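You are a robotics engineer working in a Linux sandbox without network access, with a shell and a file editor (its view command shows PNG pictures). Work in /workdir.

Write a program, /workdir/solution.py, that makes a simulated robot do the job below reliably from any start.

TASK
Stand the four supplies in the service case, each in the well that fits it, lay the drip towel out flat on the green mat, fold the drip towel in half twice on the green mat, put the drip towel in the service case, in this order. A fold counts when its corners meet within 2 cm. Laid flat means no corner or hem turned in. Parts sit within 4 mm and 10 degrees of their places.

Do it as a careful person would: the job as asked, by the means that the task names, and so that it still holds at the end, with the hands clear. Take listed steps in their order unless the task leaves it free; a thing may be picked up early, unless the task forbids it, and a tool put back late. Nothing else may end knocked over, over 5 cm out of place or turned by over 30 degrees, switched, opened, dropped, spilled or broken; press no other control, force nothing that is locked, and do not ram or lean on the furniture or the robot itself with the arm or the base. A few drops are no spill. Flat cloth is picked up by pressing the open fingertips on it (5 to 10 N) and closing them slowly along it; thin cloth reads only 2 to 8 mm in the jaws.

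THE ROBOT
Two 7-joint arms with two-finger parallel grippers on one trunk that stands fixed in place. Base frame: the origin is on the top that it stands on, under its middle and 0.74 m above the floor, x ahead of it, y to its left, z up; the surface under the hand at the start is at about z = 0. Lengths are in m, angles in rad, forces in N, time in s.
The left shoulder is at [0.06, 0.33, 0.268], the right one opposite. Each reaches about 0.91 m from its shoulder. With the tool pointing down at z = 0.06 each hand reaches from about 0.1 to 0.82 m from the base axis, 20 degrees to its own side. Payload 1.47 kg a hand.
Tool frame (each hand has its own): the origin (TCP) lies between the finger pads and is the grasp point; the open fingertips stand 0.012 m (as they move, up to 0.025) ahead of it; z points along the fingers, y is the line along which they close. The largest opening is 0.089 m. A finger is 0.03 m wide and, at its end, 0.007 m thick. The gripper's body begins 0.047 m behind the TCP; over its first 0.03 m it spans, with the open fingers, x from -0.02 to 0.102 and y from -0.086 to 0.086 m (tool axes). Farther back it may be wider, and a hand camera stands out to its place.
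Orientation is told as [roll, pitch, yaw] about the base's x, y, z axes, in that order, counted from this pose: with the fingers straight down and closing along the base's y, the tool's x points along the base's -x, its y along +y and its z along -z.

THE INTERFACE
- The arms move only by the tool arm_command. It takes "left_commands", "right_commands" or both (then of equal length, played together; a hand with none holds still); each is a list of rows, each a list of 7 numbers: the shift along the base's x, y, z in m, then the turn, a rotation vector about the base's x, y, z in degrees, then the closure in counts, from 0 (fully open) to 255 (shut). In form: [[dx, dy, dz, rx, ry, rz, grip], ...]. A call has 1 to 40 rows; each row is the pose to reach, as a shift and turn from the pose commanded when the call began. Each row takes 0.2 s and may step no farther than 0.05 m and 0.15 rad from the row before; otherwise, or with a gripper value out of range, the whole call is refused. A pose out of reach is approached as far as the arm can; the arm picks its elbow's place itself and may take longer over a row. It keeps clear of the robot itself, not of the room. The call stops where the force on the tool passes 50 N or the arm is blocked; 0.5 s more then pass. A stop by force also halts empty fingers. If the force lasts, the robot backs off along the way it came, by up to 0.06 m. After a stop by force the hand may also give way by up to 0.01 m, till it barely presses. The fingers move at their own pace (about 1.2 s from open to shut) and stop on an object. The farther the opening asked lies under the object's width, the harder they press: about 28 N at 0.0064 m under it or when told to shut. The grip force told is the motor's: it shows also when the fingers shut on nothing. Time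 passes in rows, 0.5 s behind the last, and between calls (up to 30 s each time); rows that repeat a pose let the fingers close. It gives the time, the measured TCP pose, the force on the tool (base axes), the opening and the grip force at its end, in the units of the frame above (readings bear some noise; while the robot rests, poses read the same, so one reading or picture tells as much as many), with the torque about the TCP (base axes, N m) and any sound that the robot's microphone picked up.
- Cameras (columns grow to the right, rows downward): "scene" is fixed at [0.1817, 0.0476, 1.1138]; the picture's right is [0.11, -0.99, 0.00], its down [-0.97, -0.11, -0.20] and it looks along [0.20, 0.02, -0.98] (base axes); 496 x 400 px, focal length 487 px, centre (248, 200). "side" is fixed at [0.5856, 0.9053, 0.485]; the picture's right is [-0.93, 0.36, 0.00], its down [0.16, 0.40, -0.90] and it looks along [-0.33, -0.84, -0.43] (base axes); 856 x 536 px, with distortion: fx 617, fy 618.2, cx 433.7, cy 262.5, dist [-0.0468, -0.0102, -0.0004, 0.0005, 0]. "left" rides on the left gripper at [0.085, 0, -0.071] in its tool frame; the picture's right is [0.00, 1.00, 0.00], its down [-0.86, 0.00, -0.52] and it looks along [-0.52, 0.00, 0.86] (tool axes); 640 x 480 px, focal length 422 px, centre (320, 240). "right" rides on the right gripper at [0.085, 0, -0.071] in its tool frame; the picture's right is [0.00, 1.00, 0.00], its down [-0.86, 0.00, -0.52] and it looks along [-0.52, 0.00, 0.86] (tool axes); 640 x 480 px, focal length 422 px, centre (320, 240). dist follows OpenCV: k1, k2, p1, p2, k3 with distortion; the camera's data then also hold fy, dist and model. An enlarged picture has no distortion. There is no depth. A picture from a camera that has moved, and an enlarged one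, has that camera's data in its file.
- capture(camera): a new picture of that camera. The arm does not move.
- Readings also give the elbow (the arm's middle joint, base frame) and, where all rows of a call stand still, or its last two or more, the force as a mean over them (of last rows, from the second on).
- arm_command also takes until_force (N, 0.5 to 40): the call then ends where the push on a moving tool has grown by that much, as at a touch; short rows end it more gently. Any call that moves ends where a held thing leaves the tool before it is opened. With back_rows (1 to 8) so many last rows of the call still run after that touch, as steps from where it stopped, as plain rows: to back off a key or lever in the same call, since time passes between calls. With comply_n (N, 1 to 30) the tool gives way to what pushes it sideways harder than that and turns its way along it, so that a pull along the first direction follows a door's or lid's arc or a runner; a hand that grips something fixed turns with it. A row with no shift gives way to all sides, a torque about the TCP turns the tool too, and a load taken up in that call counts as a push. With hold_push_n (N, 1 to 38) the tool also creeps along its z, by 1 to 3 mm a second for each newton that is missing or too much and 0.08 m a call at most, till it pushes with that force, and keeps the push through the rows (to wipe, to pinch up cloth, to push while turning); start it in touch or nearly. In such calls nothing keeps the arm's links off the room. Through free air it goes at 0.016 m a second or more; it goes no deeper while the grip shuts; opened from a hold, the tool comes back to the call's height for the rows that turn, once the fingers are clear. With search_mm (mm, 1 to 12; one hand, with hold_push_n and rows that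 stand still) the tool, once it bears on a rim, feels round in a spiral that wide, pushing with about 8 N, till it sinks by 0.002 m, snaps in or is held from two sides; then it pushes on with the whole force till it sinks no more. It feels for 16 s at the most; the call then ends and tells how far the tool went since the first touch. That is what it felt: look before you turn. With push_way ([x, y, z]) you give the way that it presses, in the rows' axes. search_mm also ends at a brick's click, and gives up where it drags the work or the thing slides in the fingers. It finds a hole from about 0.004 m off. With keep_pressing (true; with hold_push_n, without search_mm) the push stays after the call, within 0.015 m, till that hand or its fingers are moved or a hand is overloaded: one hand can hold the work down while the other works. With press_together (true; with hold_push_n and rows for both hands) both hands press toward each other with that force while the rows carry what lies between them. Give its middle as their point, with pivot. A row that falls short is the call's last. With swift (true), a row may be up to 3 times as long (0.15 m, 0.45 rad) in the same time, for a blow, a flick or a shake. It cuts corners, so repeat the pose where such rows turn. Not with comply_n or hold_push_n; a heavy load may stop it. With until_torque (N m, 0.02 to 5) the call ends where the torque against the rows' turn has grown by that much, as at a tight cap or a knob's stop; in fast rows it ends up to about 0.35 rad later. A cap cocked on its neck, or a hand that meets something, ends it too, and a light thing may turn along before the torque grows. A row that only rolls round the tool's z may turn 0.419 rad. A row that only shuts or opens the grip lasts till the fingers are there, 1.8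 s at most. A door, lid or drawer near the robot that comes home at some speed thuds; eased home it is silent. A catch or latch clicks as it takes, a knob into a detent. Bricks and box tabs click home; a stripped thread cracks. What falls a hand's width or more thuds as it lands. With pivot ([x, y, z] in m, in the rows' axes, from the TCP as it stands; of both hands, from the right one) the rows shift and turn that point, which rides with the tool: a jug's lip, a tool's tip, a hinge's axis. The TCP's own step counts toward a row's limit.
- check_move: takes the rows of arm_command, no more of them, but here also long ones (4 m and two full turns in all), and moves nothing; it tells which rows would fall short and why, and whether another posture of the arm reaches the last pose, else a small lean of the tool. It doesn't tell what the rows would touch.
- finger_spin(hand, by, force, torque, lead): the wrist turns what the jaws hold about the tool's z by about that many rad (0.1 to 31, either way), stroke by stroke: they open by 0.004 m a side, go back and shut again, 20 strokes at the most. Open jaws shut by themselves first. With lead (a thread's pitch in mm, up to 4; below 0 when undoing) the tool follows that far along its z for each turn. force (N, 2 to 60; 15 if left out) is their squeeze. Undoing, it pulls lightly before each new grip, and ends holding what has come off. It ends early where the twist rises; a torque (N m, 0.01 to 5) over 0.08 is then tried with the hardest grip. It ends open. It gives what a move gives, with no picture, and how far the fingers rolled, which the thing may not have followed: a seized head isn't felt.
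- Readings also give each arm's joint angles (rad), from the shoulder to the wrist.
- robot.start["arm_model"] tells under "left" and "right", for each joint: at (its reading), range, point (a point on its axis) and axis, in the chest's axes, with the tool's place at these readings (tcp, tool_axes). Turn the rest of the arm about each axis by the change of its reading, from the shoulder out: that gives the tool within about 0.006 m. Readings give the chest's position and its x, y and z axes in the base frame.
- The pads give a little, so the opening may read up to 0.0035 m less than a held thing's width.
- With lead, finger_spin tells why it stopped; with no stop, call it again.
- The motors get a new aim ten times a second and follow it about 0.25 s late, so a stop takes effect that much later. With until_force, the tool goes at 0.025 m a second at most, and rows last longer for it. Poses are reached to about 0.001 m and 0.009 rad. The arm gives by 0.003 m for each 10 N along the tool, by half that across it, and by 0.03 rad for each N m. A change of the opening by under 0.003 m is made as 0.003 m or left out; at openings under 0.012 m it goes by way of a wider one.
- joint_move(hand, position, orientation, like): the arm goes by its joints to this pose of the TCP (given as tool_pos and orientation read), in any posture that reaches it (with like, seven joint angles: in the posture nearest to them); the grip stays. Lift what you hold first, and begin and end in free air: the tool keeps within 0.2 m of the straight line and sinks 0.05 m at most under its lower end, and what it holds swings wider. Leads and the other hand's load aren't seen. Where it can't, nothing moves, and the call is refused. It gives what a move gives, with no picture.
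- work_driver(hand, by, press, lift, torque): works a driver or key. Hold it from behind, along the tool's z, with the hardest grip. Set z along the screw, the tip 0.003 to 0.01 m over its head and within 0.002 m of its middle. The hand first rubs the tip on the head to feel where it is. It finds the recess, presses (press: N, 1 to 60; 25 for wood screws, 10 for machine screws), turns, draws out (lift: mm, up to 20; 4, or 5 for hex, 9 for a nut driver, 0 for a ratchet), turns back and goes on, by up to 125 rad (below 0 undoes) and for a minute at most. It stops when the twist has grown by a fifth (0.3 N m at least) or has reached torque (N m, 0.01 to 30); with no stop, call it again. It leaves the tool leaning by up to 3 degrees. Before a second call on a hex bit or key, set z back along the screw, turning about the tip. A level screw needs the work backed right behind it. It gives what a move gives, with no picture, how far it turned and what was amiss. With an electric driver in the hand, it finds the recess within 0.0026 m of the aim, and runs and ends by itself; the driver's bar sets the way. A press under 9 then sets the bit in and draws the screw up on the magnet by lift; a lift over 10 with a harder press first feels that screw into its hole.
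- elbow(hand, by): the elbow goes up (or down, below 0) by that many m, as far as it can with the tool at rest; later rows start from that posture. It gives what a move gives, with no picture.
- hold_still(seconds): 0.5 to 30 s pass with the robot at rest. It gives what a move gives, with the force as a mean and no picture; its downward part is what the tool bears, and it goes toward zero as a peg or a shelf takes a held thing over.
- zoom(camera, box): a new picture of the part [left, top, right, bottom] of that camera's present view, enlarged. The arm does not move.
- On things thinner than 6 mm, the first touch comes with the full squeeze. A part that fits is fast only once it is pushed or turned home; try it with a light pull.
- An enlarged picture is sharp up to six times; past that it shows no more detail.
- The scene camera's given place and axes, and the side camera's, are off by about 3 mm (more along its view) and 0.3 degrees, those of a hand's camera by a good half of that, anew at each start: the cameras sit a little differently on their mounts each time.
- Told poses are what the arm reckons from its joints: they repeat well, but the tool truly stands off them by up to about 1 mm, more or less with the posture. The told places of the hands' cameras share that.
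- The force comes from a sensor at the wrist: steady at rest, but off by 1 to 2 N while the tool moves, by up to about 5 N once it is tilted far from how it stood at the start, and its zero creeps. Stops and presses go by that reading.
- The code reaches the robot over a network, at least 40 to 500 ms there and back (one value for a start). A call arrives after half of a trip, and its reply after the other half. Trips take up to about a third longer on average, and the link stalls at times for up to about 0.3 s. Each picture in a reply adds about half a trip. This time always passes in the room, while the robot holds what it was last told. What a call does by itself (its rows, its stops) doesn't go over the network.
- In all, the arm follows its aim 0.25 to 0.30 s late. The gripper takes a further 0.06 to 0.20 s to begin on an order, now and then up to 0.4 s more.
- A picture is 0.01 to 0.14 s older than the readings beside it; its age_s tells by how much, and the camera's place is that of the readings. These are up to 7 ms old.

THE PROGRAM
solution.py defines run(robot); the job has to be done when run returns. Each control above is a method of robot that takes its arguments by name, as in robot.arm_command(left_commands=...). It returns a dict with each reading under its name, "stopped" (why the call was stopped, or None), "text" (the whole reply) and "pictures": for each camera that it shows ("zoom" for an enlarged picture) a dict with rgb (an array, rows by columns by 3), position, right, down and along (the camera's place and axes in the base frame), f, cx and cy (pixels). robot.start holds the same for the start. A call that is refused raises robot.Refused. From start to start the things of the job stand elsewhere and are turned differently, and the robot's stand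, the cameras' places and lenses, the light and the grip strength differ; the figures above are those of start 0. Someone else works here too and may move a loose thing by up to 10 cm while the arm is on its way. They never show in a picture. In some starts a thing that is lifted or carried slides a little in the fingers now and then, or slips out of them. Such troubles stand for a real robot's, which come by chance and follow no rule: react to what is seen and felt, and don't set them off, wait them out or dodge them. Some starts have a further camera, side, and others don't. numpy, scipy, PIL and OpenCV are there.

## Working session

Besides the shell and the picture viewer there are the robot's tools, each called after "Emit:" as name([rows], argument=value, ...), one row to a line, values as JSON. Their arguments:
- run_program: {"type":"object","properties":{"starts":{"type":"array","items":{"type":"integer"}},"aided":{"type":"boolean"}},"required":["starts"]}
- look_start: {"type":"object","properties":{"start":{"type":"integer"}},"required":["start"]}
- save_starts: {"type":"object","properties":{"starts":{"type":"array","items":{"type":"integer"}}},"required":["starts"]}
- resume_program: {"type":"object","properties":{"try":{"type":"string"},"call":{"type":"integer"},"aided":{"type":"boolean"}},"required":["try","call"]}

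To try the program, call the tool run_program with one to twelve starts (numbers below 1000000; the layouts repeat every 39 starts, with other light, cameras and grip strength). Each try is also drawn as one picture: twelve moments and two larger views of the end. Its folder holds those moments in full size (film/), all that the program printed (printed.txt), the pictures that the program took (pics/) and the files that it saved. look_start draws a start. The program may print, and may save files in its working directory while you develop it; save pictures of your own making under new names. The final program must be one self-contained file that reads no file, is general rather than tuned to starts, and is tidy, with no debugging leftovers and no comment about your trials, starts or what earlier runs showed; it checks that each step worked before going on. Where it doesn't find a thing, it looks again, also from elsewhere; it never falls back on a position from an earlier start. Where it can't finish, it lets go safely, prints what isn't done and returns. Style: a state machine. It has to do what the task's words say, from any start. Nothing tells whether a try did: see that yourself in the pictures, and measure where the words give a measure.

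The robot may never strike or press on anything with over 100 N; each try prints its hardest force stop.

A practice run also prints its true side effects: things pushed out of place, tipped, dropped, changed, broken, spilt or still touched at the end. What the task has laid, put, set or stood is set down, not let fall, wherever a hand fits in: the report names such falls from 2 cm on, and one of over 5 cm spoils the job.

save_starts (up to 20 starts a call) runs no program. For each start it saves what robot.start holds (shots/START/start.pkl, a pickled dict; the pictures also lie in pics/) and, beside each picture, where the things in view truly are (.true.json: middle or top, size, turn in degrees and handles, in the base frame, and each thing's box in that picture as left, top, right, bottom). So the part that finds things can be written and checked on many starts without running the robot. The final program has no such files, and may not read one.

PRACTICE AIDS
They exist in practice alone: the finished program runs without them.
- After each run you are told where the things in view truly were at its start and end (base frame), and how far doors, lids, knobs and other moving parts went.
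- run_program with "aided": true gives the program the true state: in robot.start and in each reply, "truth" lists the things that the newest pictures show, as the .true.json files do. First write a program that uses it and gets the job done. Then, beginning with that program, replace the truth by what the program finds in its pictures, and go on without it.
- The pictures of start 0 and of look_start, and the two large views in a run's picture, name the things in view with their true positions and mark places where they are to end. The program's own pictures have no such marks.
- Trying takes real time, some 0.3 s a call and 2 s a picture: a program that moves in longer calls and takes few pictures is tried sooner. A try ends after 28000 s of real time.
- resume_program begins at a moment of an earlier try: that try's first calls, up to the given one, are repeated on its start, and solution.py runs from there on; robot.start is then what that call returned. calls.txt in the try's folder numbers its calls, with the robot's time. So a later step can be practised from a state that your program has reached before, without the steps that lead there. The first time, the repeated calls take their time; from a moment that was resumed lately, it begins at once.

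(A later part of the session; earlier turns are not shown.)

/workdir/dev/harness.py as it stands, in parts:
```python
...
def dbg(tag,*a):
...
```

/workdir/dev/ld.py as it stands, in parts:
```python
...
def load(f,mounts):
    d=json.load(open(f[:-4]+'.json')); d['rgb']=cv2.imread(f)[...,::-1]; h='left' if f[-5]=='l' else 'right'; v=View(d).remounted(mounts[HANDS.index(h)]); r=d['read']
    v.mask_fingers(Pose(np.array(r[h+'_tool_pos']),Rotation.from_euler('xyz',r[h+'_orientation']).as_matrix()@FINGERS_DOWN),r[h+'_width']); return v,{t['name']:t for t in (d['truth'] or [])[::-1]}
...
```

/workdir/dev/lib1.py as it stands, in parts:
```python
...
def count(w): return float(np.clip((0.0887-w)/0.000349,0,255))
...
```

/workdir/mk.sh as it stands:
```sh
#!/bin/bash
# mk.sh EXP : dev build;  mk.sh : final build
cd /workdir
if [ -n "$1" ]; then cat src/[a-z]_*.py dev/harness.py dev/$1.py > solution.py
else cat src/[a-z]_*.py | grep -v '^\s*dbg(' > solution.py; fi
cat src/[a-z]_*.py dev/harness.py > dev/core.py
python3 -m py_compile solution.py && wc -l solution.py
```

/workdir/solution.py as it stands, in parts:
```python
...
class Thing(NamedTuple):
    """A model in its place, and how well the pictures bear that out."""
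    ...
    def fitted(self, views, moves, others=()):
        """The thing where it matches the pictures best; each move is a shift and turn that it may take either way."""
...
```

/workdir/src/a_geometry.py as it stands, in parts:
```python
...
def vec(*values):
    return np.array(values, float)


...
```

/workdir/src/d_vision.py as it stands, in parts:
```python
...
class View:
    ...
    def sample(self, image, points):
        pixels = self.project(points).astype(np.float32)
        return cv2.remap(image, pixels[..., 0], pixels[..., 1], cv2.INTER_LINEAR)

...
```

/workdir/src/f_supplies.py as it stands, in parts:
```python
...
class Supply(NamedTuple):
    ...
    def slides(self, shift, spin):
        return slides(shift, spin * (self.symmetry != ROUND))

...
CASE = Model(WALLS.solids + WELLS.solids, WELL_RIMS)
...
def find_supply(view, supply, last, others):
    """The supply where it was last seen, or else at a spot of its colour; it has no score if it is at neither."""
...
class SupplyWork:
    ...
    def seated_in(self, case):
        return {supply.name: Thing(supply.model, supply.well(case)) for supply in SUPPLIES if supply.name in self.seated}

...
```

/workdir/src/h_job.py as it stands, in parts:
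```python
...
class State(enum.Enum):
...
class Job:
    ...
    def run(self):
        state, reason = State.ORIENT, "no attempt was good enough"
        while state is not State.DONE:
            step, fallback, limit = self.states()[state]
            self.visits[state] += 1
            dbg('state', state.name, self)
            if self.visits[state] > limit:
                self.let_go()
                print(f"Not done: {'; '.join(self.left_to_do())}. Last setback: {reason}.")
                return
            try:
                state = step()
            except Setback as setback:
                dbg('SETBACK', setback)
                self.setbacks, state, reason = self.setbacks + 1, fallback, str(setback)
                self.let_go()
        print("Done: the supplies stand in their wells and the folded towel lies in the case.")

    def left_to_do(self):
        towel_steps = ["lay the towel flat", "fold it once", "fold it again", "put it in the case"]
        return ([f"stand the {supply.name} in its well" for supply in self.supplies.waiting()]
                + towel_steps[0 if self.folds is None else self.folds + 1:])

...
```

```bash
cd /workdir; python3 - <<'E'
import re
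p='src/h_job.py'
s=open(p).read()
s=s.replace('''            except Setback as setback:
                dbg('SETBACK', setback)
                self.setbacks, state, reason = self.setbacks + 1, fallback, str(setback)
''','''            except (Setback, ValueError, cv2.error) as setback:
                dbg('SETBACK', setback)
                print(f"Setback in {state.name}: {setback}.")
                self.setbacks, state = self.setbacks + 1, fallback
''')
s=s.replace('''        state, reason = State.ORIENT, "no attempt was good enough"
''','''        state = State.ORIENT
''')
s=s.replace('''print(f"Not done: {'; '.join(self.left_to_do())}. Last setback: {reason}.")''','''print(f"Not done: {'; '.join(self.left_to_do())}.")''')
open(p,'w').write(s)
E
./mk.sh; python3 - <<'E'
import ast,re
src=open('/workdir/solution.py').read()
t=ast.parse(src)
names=set()
for n in ast.walk(t):
    if isinstance(n,(ast.FunctionDef,ast.ClassDef)): names.add(n.name)
for n in t.body:
    if isinstance(n,ast.Assign):
        for tg in n.targets:
            for m in ast.walk(tg):
                if isinstance(m,ast.Name): names.add(m.id)
    if isinstance(n,(ast.Import,ast.ImportFrom)):
        for a in n.names: names.add(a.asname or a.name)
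for nm in sorted(names):
    c=len(re.findall(r'\b'+nm+r'\b',src))
    if c<2: print('unused',nm)
for i,l in enumerate(src.split('\n'),1):
    if len(l)>124: print(i,len(l))
E
python3 -m pyflakes solution.py 2>&1 | head; cat dev/harness.py | head -120
```

```text
2019 solution.py
unused __call__
391 125
722 125
753 128
1197 129
1217 127
python3.13: No module named pyflakes

# ================= dev harness
import re, os, json, time, traceback, pickle
np.set_printoptions(precision=3,suppress=True,linewidth=200)
def log(*a):
    with open('log.txt','a') as f: print(*a,file=f)
def jd(o): return o.tolist() if hasattr(o,'tolist') else str(o)
class Spy:
    def __init__(s,robot):
        s.r=robot; s.start=robot.start; s.Refused=robot.Refused; s.n=0; s.k=0; s.truth=robot.start.get('truth'); s.last=robot.start; s.tag='pic'; s.t0=time.time()
    def __getattr__(s,name):
        f=getattr(s.r,name)
        def call(**kw):
            s.k+=1
            try: r=f(**kw)
            except s.Refused as e:
                log(f'  #{s.k} {name} REFUSED',str(e)[:300]); raise
            if r.get('truth') is not None and r.get('pictures'): s.truth=r['truth']
            if 'left_tool_pos' in r:
                s.last=r
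                hs=[h for h in HANDS if h+'_commands' in kw or kw.get('hand')==h] or HANDS
                extra=[l[:160] for l in r['text'].split('\n') if l and not l.startswith(('left_','right_','chest','time','stopped','left joints','right joints'))]
                opt={k:v for k,v in kw.items() if k not in('left_commands','right_commands','hand','position','orientation','like')}
                nr=len(kw.get(hs[0]+'_commands',[]))
                dq=f" dq={np.abs(np.array(kw['like'])-r[hs[0]+'_joint angles']).max():.2f}" if 'like' in kw else ''
                log(f"  #{s.k} [{r['time_s']:.1f}/{time.time()-s.t0:.0f}] {name[:5]}{nr or ''} {opt or ''}{dq}",*[f"| {h[0]} {np.array(r[h+'_tool_pos'])} {np.round(r[h+'_orientation'],2)} F={np.round(r[h+'_wrist_force'],1)} w={r[h+'_width']} g={r[h+'_grip_force']} q={np.round(r[h+'_joint angles'],1)}" for h in hs],('STOP '+r['stopped'][:120]) if r['stopped'] else '',extra or '')
            for c,pic in (r.get('pictures') or {}).items():
                s.n+=1; nm=f'x{s.n:03d}_{s.tag}_{kw.get("camera",c)[0]}'+('z' if c=='zoom' else '')
                cv2.imwrite(nm+'.png',pic['rgb'][...,::-1])
                json.dump({k:v for k,v in pic.items() if k!='rgb'}|{'truth':r.get('truth'),'read':{k:v for k,v in s.last.items() if k.startswith(('left_','right_','time'))}},open(nm+'.json','w'),default=jd)
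                log(f'  #{s.k} {nm}')
            return r
        return call
    def T(s,name):
        c=[t for t in (s.truth or []) if t['name']==name]
        return c[0] if c else None
    def snap(s,tag,cam):
        old=s.tag; s.tag=tag
        try: s.capture(camera=cam)
        except Exception as e: pass
        s.tag=old
SPY=None; SNAPS={}
LAST={'n':0}; HOOKS={}
def dbg(tag,*a):
    if tag=='survey': LAST['survey']=a[0]; return
    if tag in HOOKS: return HOOKS[tag](*a)
    a=[(f"<{x.pose.p} y{heading(x.pose.R[:,0]):.2f} s{x.score:.2f}>" if x.pose else '<none>') if isinstance(x,Thing) else x for x in a]
    if tag.startswith('act'):
        LAST['n']+=1; log(tag,[np.round(p.point,3).tolist() for p in a[0]])
        try: draw_outline(LAST['survey'],LAST['w'].outline(LAST['survey'])[0],f"o{LAST['n']:02d}{tag[4:]}.png",a[0],LAST['w'].mat)
        except Exception as e: log('draw failed',e)
        return
    if tag in('letgo','hung') : log(tag,[SPY.last[h+'_width'] for h in a[0]])
    else: log(tag,*a)
    for cam in SNAPS.get(tag,()):
        for c in (a[0] if cam=='hands' else [cam]): SPY.snap(tag.replace(' ',''),c)
def draw_outline(survey,o,name,pinches=(),mat=None):
    P=map_points(0.003); acc=np.zeros(MAP_SHAPE+(3,),np.float32); w=np.zeros(MAP_SHAPE,np.float32)
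    for v in survey:
        k=v.sees(P); acc+=v.sample(v.rgb,P)*k[...,None]; w+=k
    im=np.ascontiguousarray((acc/np.maximum(w,1)[...,None]).astype(np.uint8)[...,::-1])
    px=lambda p:tuple(int(round(x)) for x in ((np.array(p)[:2]-MAP_CORNER)/MAP_CELL)[::-1])
    if o is not None:
        for p in o.points[::2]: cv2.circle(im,px(p),0,(0,0,0),1)
        for c in o.tips(): cv2.circle(im,px(c),3,(255,255,255),1)
    for p in pinches or ():
        cv2.line(im,px(p.point-0.022*p.way),px(p.point+0.022*p.way),(0,0,255),3)
    t=SPY.T('drip towel') if SPY else None
    for c in (t or {}).get('own_corners',[]): cv2.circle(im,px(c),4,(255,0,0),2)
    cy=px(vec(0,(mat.centre[1] if mat else 0)-0.1))[0]
    im=im[60:450,max(cy-270,0):cy+250][::-1,::-1].copy()
    if t: cv2.putText(im,f"{t.get('lies_open')}",(5,380),0,0.8,(0,0,255),2)
    cv2.imwrite(name,im)
def run(robot):
    global SPY
    SPY=Spy(robot); S=int(re.search(r'start(\d+)',os.getcwd()).group(1))
    if 'arm_model' not in SPY.start:
        st=robot.hold_still(seconds=0.5); st['arm_model']=pickle.load(open(f'/workdir/shots/{S}/start.pkl','rb'))['arm_model']; SPY.start=st
    try: experiment(SPY,S)
    except Exception: log(traceback.format_exc())
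    log('END')

def corners(tag):
    t=SPY.T('drip towel')
    if not t: return log(tag,'none')
    C=np.array(t['own_corners']); log(tag,t['lies_open'],'top',t['top_z'],'z',[int(round(z*1000)) for z in C[:,2]],'d',[int(round(1000*norm((C[i]-C[j])[:2]))) for i,j in ((0,1),(1,2),(2,3),(3,0),(0,2),(1,3))],(C[:,:2]*1000).astype(int).tolist())
    return t
def true0(S,name):
    import glob
    return [t for f in sorted(glob.glob(f'/workdir/shots/{S%39}/pics/000_*.true.json'))[::-1] for t in json.load(open(f))['things'] if t['name']==name]
def true_case(S):
    t=[t for t in true0(S,'service case') if 'centre' in t][0]
    return Square(np.array(t['centre'][:2]),np.radians(t['yaw']),vec(.204,.256))
def true_tray(S):
    c=true_case(S)
    return Square(c.place(0,0.024),c.angle,vec(.196,.199))

def next_variant(S):
    import fcntl
    with open('/workdir/dev/variants.json','r+') as f:
        fcntl.flock(f,fcntl.LOCK_EX); d=json.load(f); k=str(S) if str(S) in d else 'any'
        v=d[k].pop(0) if len(d[k])>1 else d[k][0]
        f.seek(0); f.truncate(); json.dump(d,f)
    return v
def side_zoom(tag,point,r=0.11):
    cams=LAST.get('cams') or pickle.load(open(f"/workdir/shots/{LAST['S']}/start.pkl",'rb'))['pictures']
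    c='side' if 'side' in cams else 'scene'; v=View(cams[c]); u=v.project(point); k=v.focal*r/norm(point-v.eye); H,W=v.rgb.shape[:2]
    old=SPY.tag; SPY.tag=tag
    try: SPY.zoom(camera=c,box=[int(max(0,u[0]-k*1.3)),int(max(0,u[1]-k)),int(min(W,u[0]+k*1.3)),int(min(H,u[1]+k))])
    except Exception as e: log('zoom failed',e)
    SPY.tag=old
def restore(spy,S,run):
    """Body and TowelWork as they were in an earlier run."""
    b=Body(spy); w=TowelWork(b); LAST['w']=w; LAST['S']=S; b.obstacles['case']=true_case(S).wall_balls(0.03)
    txt=open(f'/workdir/runs/{run}_start{S}/log.txt').read()
    x=np.array([float(t) for t in re.search(r'calib \[([^\]]*)\]',txt).group(1).split()])
    b.mounts=dict(zip(HANDS,x[5:].reshape(2,6))); w.mat=Square(x[:2],x[2],x[3:5])
    return b,w

def spread_of(t):
```

```bash
cd /workdir; cat dev/exp22.py; cat dev/sum2.py; ls runs/043_start179784
```

```text
def experiment(spy,S):
    LAST['S']=S%39; LAST['cams']=spy.start['pictures']; log('cams',list(LAST['cams']))
    job=Job(spy); w=job.towel; old=w.bring; b=job.body
    def bring(plan):
        if SPY.tag not in('foldagain',): return old(plan)
        mid=lambda:np.mean([b.pose(h).p for h in plan.paths],0)
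        side_zoom('za',mid()-0.02*UP,0.1); corners('  st a')
        b.haul(plan.leg(2,-6)); dbg('hung',list(plan.paths)); side_zoom('zb',mid()-0.09*UP,0.13); corners('  st b')
        b.haul(plan.leg(-6,-2),0.03); side_zoom('zc',at(mid(),0.02)+vec(0.04,0,0),0.11); corners('  st c')
    w.bring=bring
    oldsurvey=job.supplies.survey
    def survey(*a): oldsurvey(*a); sup_truth(job)
    job.supplies.survey=survey
    oldstates=job.states
    def states():
        d=oldstates()
        if time.time()-spy.t0>2300: d[State.FLATTEN]=(None,None,0)
        return d
    job.states=states
    job.run()
import sys,glob,re,json,numpy as np
RUN=sys.argv[1]
def sp(l):
    C=np.array(json.loads(l[l.index('[['):])); d=sorted(np.hypot(*(C[i]-C[j])) for i in range(4) for j in range(i)); lo=float(l.split(' top')[0].split()[-1])
    return lo,d
for d in sorted(glob.glob(f'/workdir/runs/{RUN}_start*/'),key=lambda d:int(d.split('start')[-1].strip('/'))):
    out=[]; st=None; sup=''
    for l in open(d+'log.txt'):
        l=l.rstrip()
        if l.startswith('STATE'): st=l.split()[1]
        if l.startswith('variant'): out.append(l[8:].replace("'",'').replace(' ',''))
        elif l.startswith('SUPPLIES'): sup=l
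        elif l.startswith('searched'): out.append('srch')
        elif l.startswith('SETBACK'): out.append('<'+l[8:60]+'>')
        elif l.startswith('act'): out.append(l.split()[1])
        elif l.startswith('spread plan'): out.append('['+' '.join(l.split()[2:])+']')
        elif l.startswith('pinched') and st in('FOLD_AGAIN','STOW'): out.append('w%.0f'%(1e4*w))
        elif l.startswith(('towel ','stowed ','  st ')) and '[[' in l:
            lo,dd=sp(l); tag=l.split()[1]+':' if l.startswith('  st') else ''
            if l.startswith('  st a'): continue
            out.append(f'{tag}{lo}' if lo>0.6 and not tag else f'{tag}S{dd[1]:.0f}' if lo>0.4 and not tag else f'{tag}Q{dd[-1]:.0f}')
        elif l.startswith(('Traceback','  File')) or 'Error' in l[:30]: out.append('!!'+l[:80])
        elif 'STOP' in l and 'until' not in l: out.append('!'+st+':'+l.split('STOP')[1][:40])
        m=re.search(r' w=([\d.]+)',l)
        if m: w=float(m.group(1))
    t=re.findall(r'\[(\d+)\.\d/(\d+)\]',open(d+'log.txt').read())[-1]
    print('==',d.split('start')[-1].strip('/'),t,' '.join(out))
    if len(sys.argv)>2: print('    ',sup)
calls.txt
film
film.png
log.txt
o01draw.png
o02draw.png
o03spread.png
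o04spread.png
o05draw.png
o06draw.png
o07draw.png
o08spread.png
o09fold.png
o10fold2.png
o11stow.png
o12draw.png
o13draw.png
o14spread.png
o15spread.png
pics
printed.txt
solution.py
x001_cal_s.json
x001_cal_s.png
x002_cal_l.json
x002_cal_l.png
x003_cal_r.json
x003_cal_r.png
x004_cal_l.json
x004_cal_l.png
x005_cal_l.json
x005_cal_l.png
x006_cal_r.json
x006_cal_r.png
x007_cal_r.json
x007_cal_r.png
x008_survey_l.json
x008_survey_l.png
x009_stand_l.json
x009_stand_l.png
x010_stand_l.json
x010_stand_l.png
x011_survey_l.json
x011_survey_l.png
x012_stand_l.json
x012_stand_l.png
x013_stand_l.json
x013_stand_l.png
x014_survey_l.json
x014_survey_l.png
x015_stand_l.json
x015_stand_l.png
x016_stand_l.json
x016_stand_l.png
x017_survey_l.json
x017_survey_l.png
x018_stand_l.json
x018_stand_l.png
x019_stand_l.json
x019_stand_l.png
x020_survey_l.json
x020_survey_l.png
x021_watch_l.json
x021_watch_l.png
x022_watch_r.json
x022_watch_r.png
x023_watch_l.json
x023_watch_l.png
x024_watch_r.json
x024_watch_r.png
x025_watch_l.json
x025_watch_l.png
x026_watch_r.json
x026_watch_r.png
x027_watch_l.json
x027_watch_l.png
x028_watch_r.json
x028_watch_r.png
x029_watch_l.json
x029_watch_l.png
x030_watch_r.json
x030_watch_r.png
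x031_watch_l.json
x031_watch_l.png
x032_watch_r.json
x032_watch_r.png
x033_watch_l.json
x033_watch_l.png
x034_watch_r.json
x034_watch_r.png
x035_watch_l.json
x035_watch_l.png
x036_watch_r.json
x036_watch_r.png
x037_watch_l.json
x037_watch_l.png
x038_watch_r.json
x038_watch_r.png
x039_fold_l.json
x039_fold_l.png
x040_fold_r.json
x040_fold_r.png
x041_fold_l.json
x041_fold_l.png
x042_fold_r.json
x042_fold_r.png
x043_stow_l.json
x043_stow_l.png
x044_confirm_l.json
x044_confirm_l.png
x045_confirm_l.json
x045_confirm_l.png
x046_watch_l.json
x046_watch_l.png
x047_watch_r.json
x047_watch_r.png
x048_watch_l.json
x048_watch_l.png
x049_watch_r.json
x049_watch_r.png
x050_watch_l.json
x050_watch_l.png
x051_watch_r.json
x051_watch_r.png
x052_watch_l.json
x052_watch_l.png
x053_watch_r.json
x053_watch_r.png
x054_watch_l.json
x054_watch_l.png
x055_watch_r.json
x055_watch_r.png
```

```bash
cd /workdir; python3 - <<'E'
import pickle,glob,collections
c=collections.Counter()
for f in sorted(glob.glob('shots/*/start.pkl')):
    s=pickle.load(open(f,'rb'))
    for k,p in s['pictures'].items(): c[(k,'dist' in p, p['rgb'].shape)]+=1
for k in sorted(c): print(k,c[k])
E
ls runs | sed 's/.*start//' | sort -un | tr '\n' ' '; grep -n '^# -----' solution.py; for n in 391 722 753 1197 1217; do sed -n ${n}p solution.py; done
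```

```text
('left', False, (480, 640, 3)) 40
('right', False, (480, 640, 3)) 40
('scene', False, (400, 496, 3)) 40
('side', True, (536, 856, 3)) 40
0 1 2 3 4 5 6 7 8 9 10 11 12 13 14 16 17 19 20 21 24 26 29 31 35 36 38 70974 84551 123852 150072 153166 154567 169979 175610 179784 181302 217321 249551 251166 272218 282234 286784 324273 329875 333845 349946 351946 390472 392713 401247 446570 463557 489037 525917 529139 531812 578296 607411 618695 630367 637059 654617 663555 689817 731309 735965 745776 747335 754776 777552 790955 793640 796653 804766 828803 836590 856153 898339 903810 920957 931472 947609 960262 963051 973978 974754 27:# ---------------------------------------------------------------- geometry
128:# ---------------------------------------------------------------- arm model
287:# ---------------------------------------------------------------- moving
540:# ---------------------------------------------------------------- seeing
828:# ---------------------------------------------------------------- fitting rigid things to pictures
952:# ---------------------------------------------------------------- calibrating the hand cameras
1001:# ---------------------------------------------------------------- the case and the supplies
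1131:# ---------------------------------------------------------------- standing the supplies
1364:# ---------------------------------------------------------------- the towel's shape
1475:# ---------------------------------------------------------------- handling the towel
1853:# ---------------------------------------------------------------- the job
            arm.keep_out = [(vec(-1, ends[0], -1), vec(0.21, ends[1], 0.265)), (vec(-1, ends[0], -1), vec(1, ends[1], 0.09))]
        (top, left), (bottom, right) = np.int32((np.array([rim.min(0) - 0.02, rim.max(0) + 0.02]) - self.origin) / self.CELL)
        rows, columns = ((c + (c - eye) * spread - origin) / self.CELL for c, eye, origin in zip((x, y), view.eye, self.origin))
            return Thing(CASE, pose).fitted([view], slides(shift, 7.5 * shift), {**self.things, **self.seated_in(pose)}.values())
                    found = find_supply(view, supply, self.things.get(supply.name), [Thing(CASE, self.case), *things.values()])
```

```bash
cd /workdir; python3 - <<'E'
def rep(p,a,b):
    s=open(p).read(); assert a in s,(p,a); open(p,'w').write(s.replace(a,b))
rep('src/c_body.py','''            arm.keep_out = [(vec(-1, ends[0], -1), vec(0.21, ends[1], 0.265)), (vec(-1, ends[0], -1), vec(1, ends[1], 0.09))]
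''','''            arm.keep_out = [(vec(-1, ends[0], -1), vec(x, ends[1], z)) for x, z in ((0.21, 0.265), (1.0, 0.09))]
''')
rep('src/d_vision.py','''        (top, left), (bottom, right) = np.int32((np.array([rim.min(0) - 0.02, rim.max(0) + 0.02]) - self.origin) / self.CELL)
''','''        bounds = np.array([rim.min(0) - 0.02, rim.max(0) + 0.02])
        (top, left), (bottom, right) = np.int32((bounds - self.origin) / self.CELL)
''')
rep('src/d_vision.py','''        rows, columns = ((c + (c - eye) * spread - origin) / self.CELL for c, eye, origin in zip((x, y), view.eye, self.origin))
''','''        rows, columns = ((c + (c - eye) * spread - origin) / self.CELL
                         for c, eye, origin in zip((x, y), view.eye, self.origin))
''')
rep('src/f_supplies.py','''            return Thing(CASE, pose).fitted([view], slides(shift, 7.5 * shift), {**self.things, **self.seated_in(pose)}.values())
''','''            things = {**self.things, **self.seated_in(pose)}
            return Thing(CASE, pose).fitted([view], slides(shift, 7.5 * shift), things.values())
''')
rep('src/f_supplies.py','''                    found = find_supply(view, supply, self.things.get(supply.name), [Thing(CASE, self.case), *things.values()])
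''','''                    others = [Thing(CASE, self.case), *things.values()]
                    found = find_supply(view, supply, self.things.get(supply.name), others)
''')
import glob
for p in sorted(glob.glob('src/[b-z]_*.py')):
    s=open(p).read().strip('\n'); open(p,'w').write('\n\n'+s+'\n')
p='src/a_geometry.py'; s=open(p).read().strip('\n'); open(p,'w').write(s+'\n')
E
./mk.sh; python3 - <<'E'
import re
s=open('/workdir/solution.py').read()
for m in re.finditer(r'\n{4,}',s): print('blank',s[:m.start()].count('\n'))
for m in re.finditer(r'(?<!\n\n)\n# -----',s): print('few',s[:m.start()].count('\n'))
import random,glob
used={int(d.split('start')[-1]) for d in glob.glob('/workdir/runs/*')}
random.seed(45)
lay=random.sample(range(39),39)
print(lay)
print([random.randrange(1000,25000)*39+l for l in lay])
E
grep -c dbg solution.py; cp solution.py dev/final_045.py; cp -r src dev/src_bak_ctx14
```

```text
2027 solution.py
[17, 26, 31, 16, 5, 19, 21, 1, 2, 15, 0, 3, 9, 25, 27, 37, 20, 36, 33, 30, 4, 8, 18, 6, 13, 12, 11, 29, 32, 23, 14, 22, 34, 28, 38, 10, 24, 7, 35]
[965774, 447980, 158839, 564736, 153782, 66124, 458817, 444094, 533249, 932505, 717132, 883353, 725097, 846754, 974520, 832531, 936371, 861078, 363981, 797034, 886591, 115487, 668634, 516522, 306943, 487980, 238301, 839465, 60599, 358082, 677912, 948307, 835648, 580894, 414452, 307252, 568722, 531187, 524663]
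0
```

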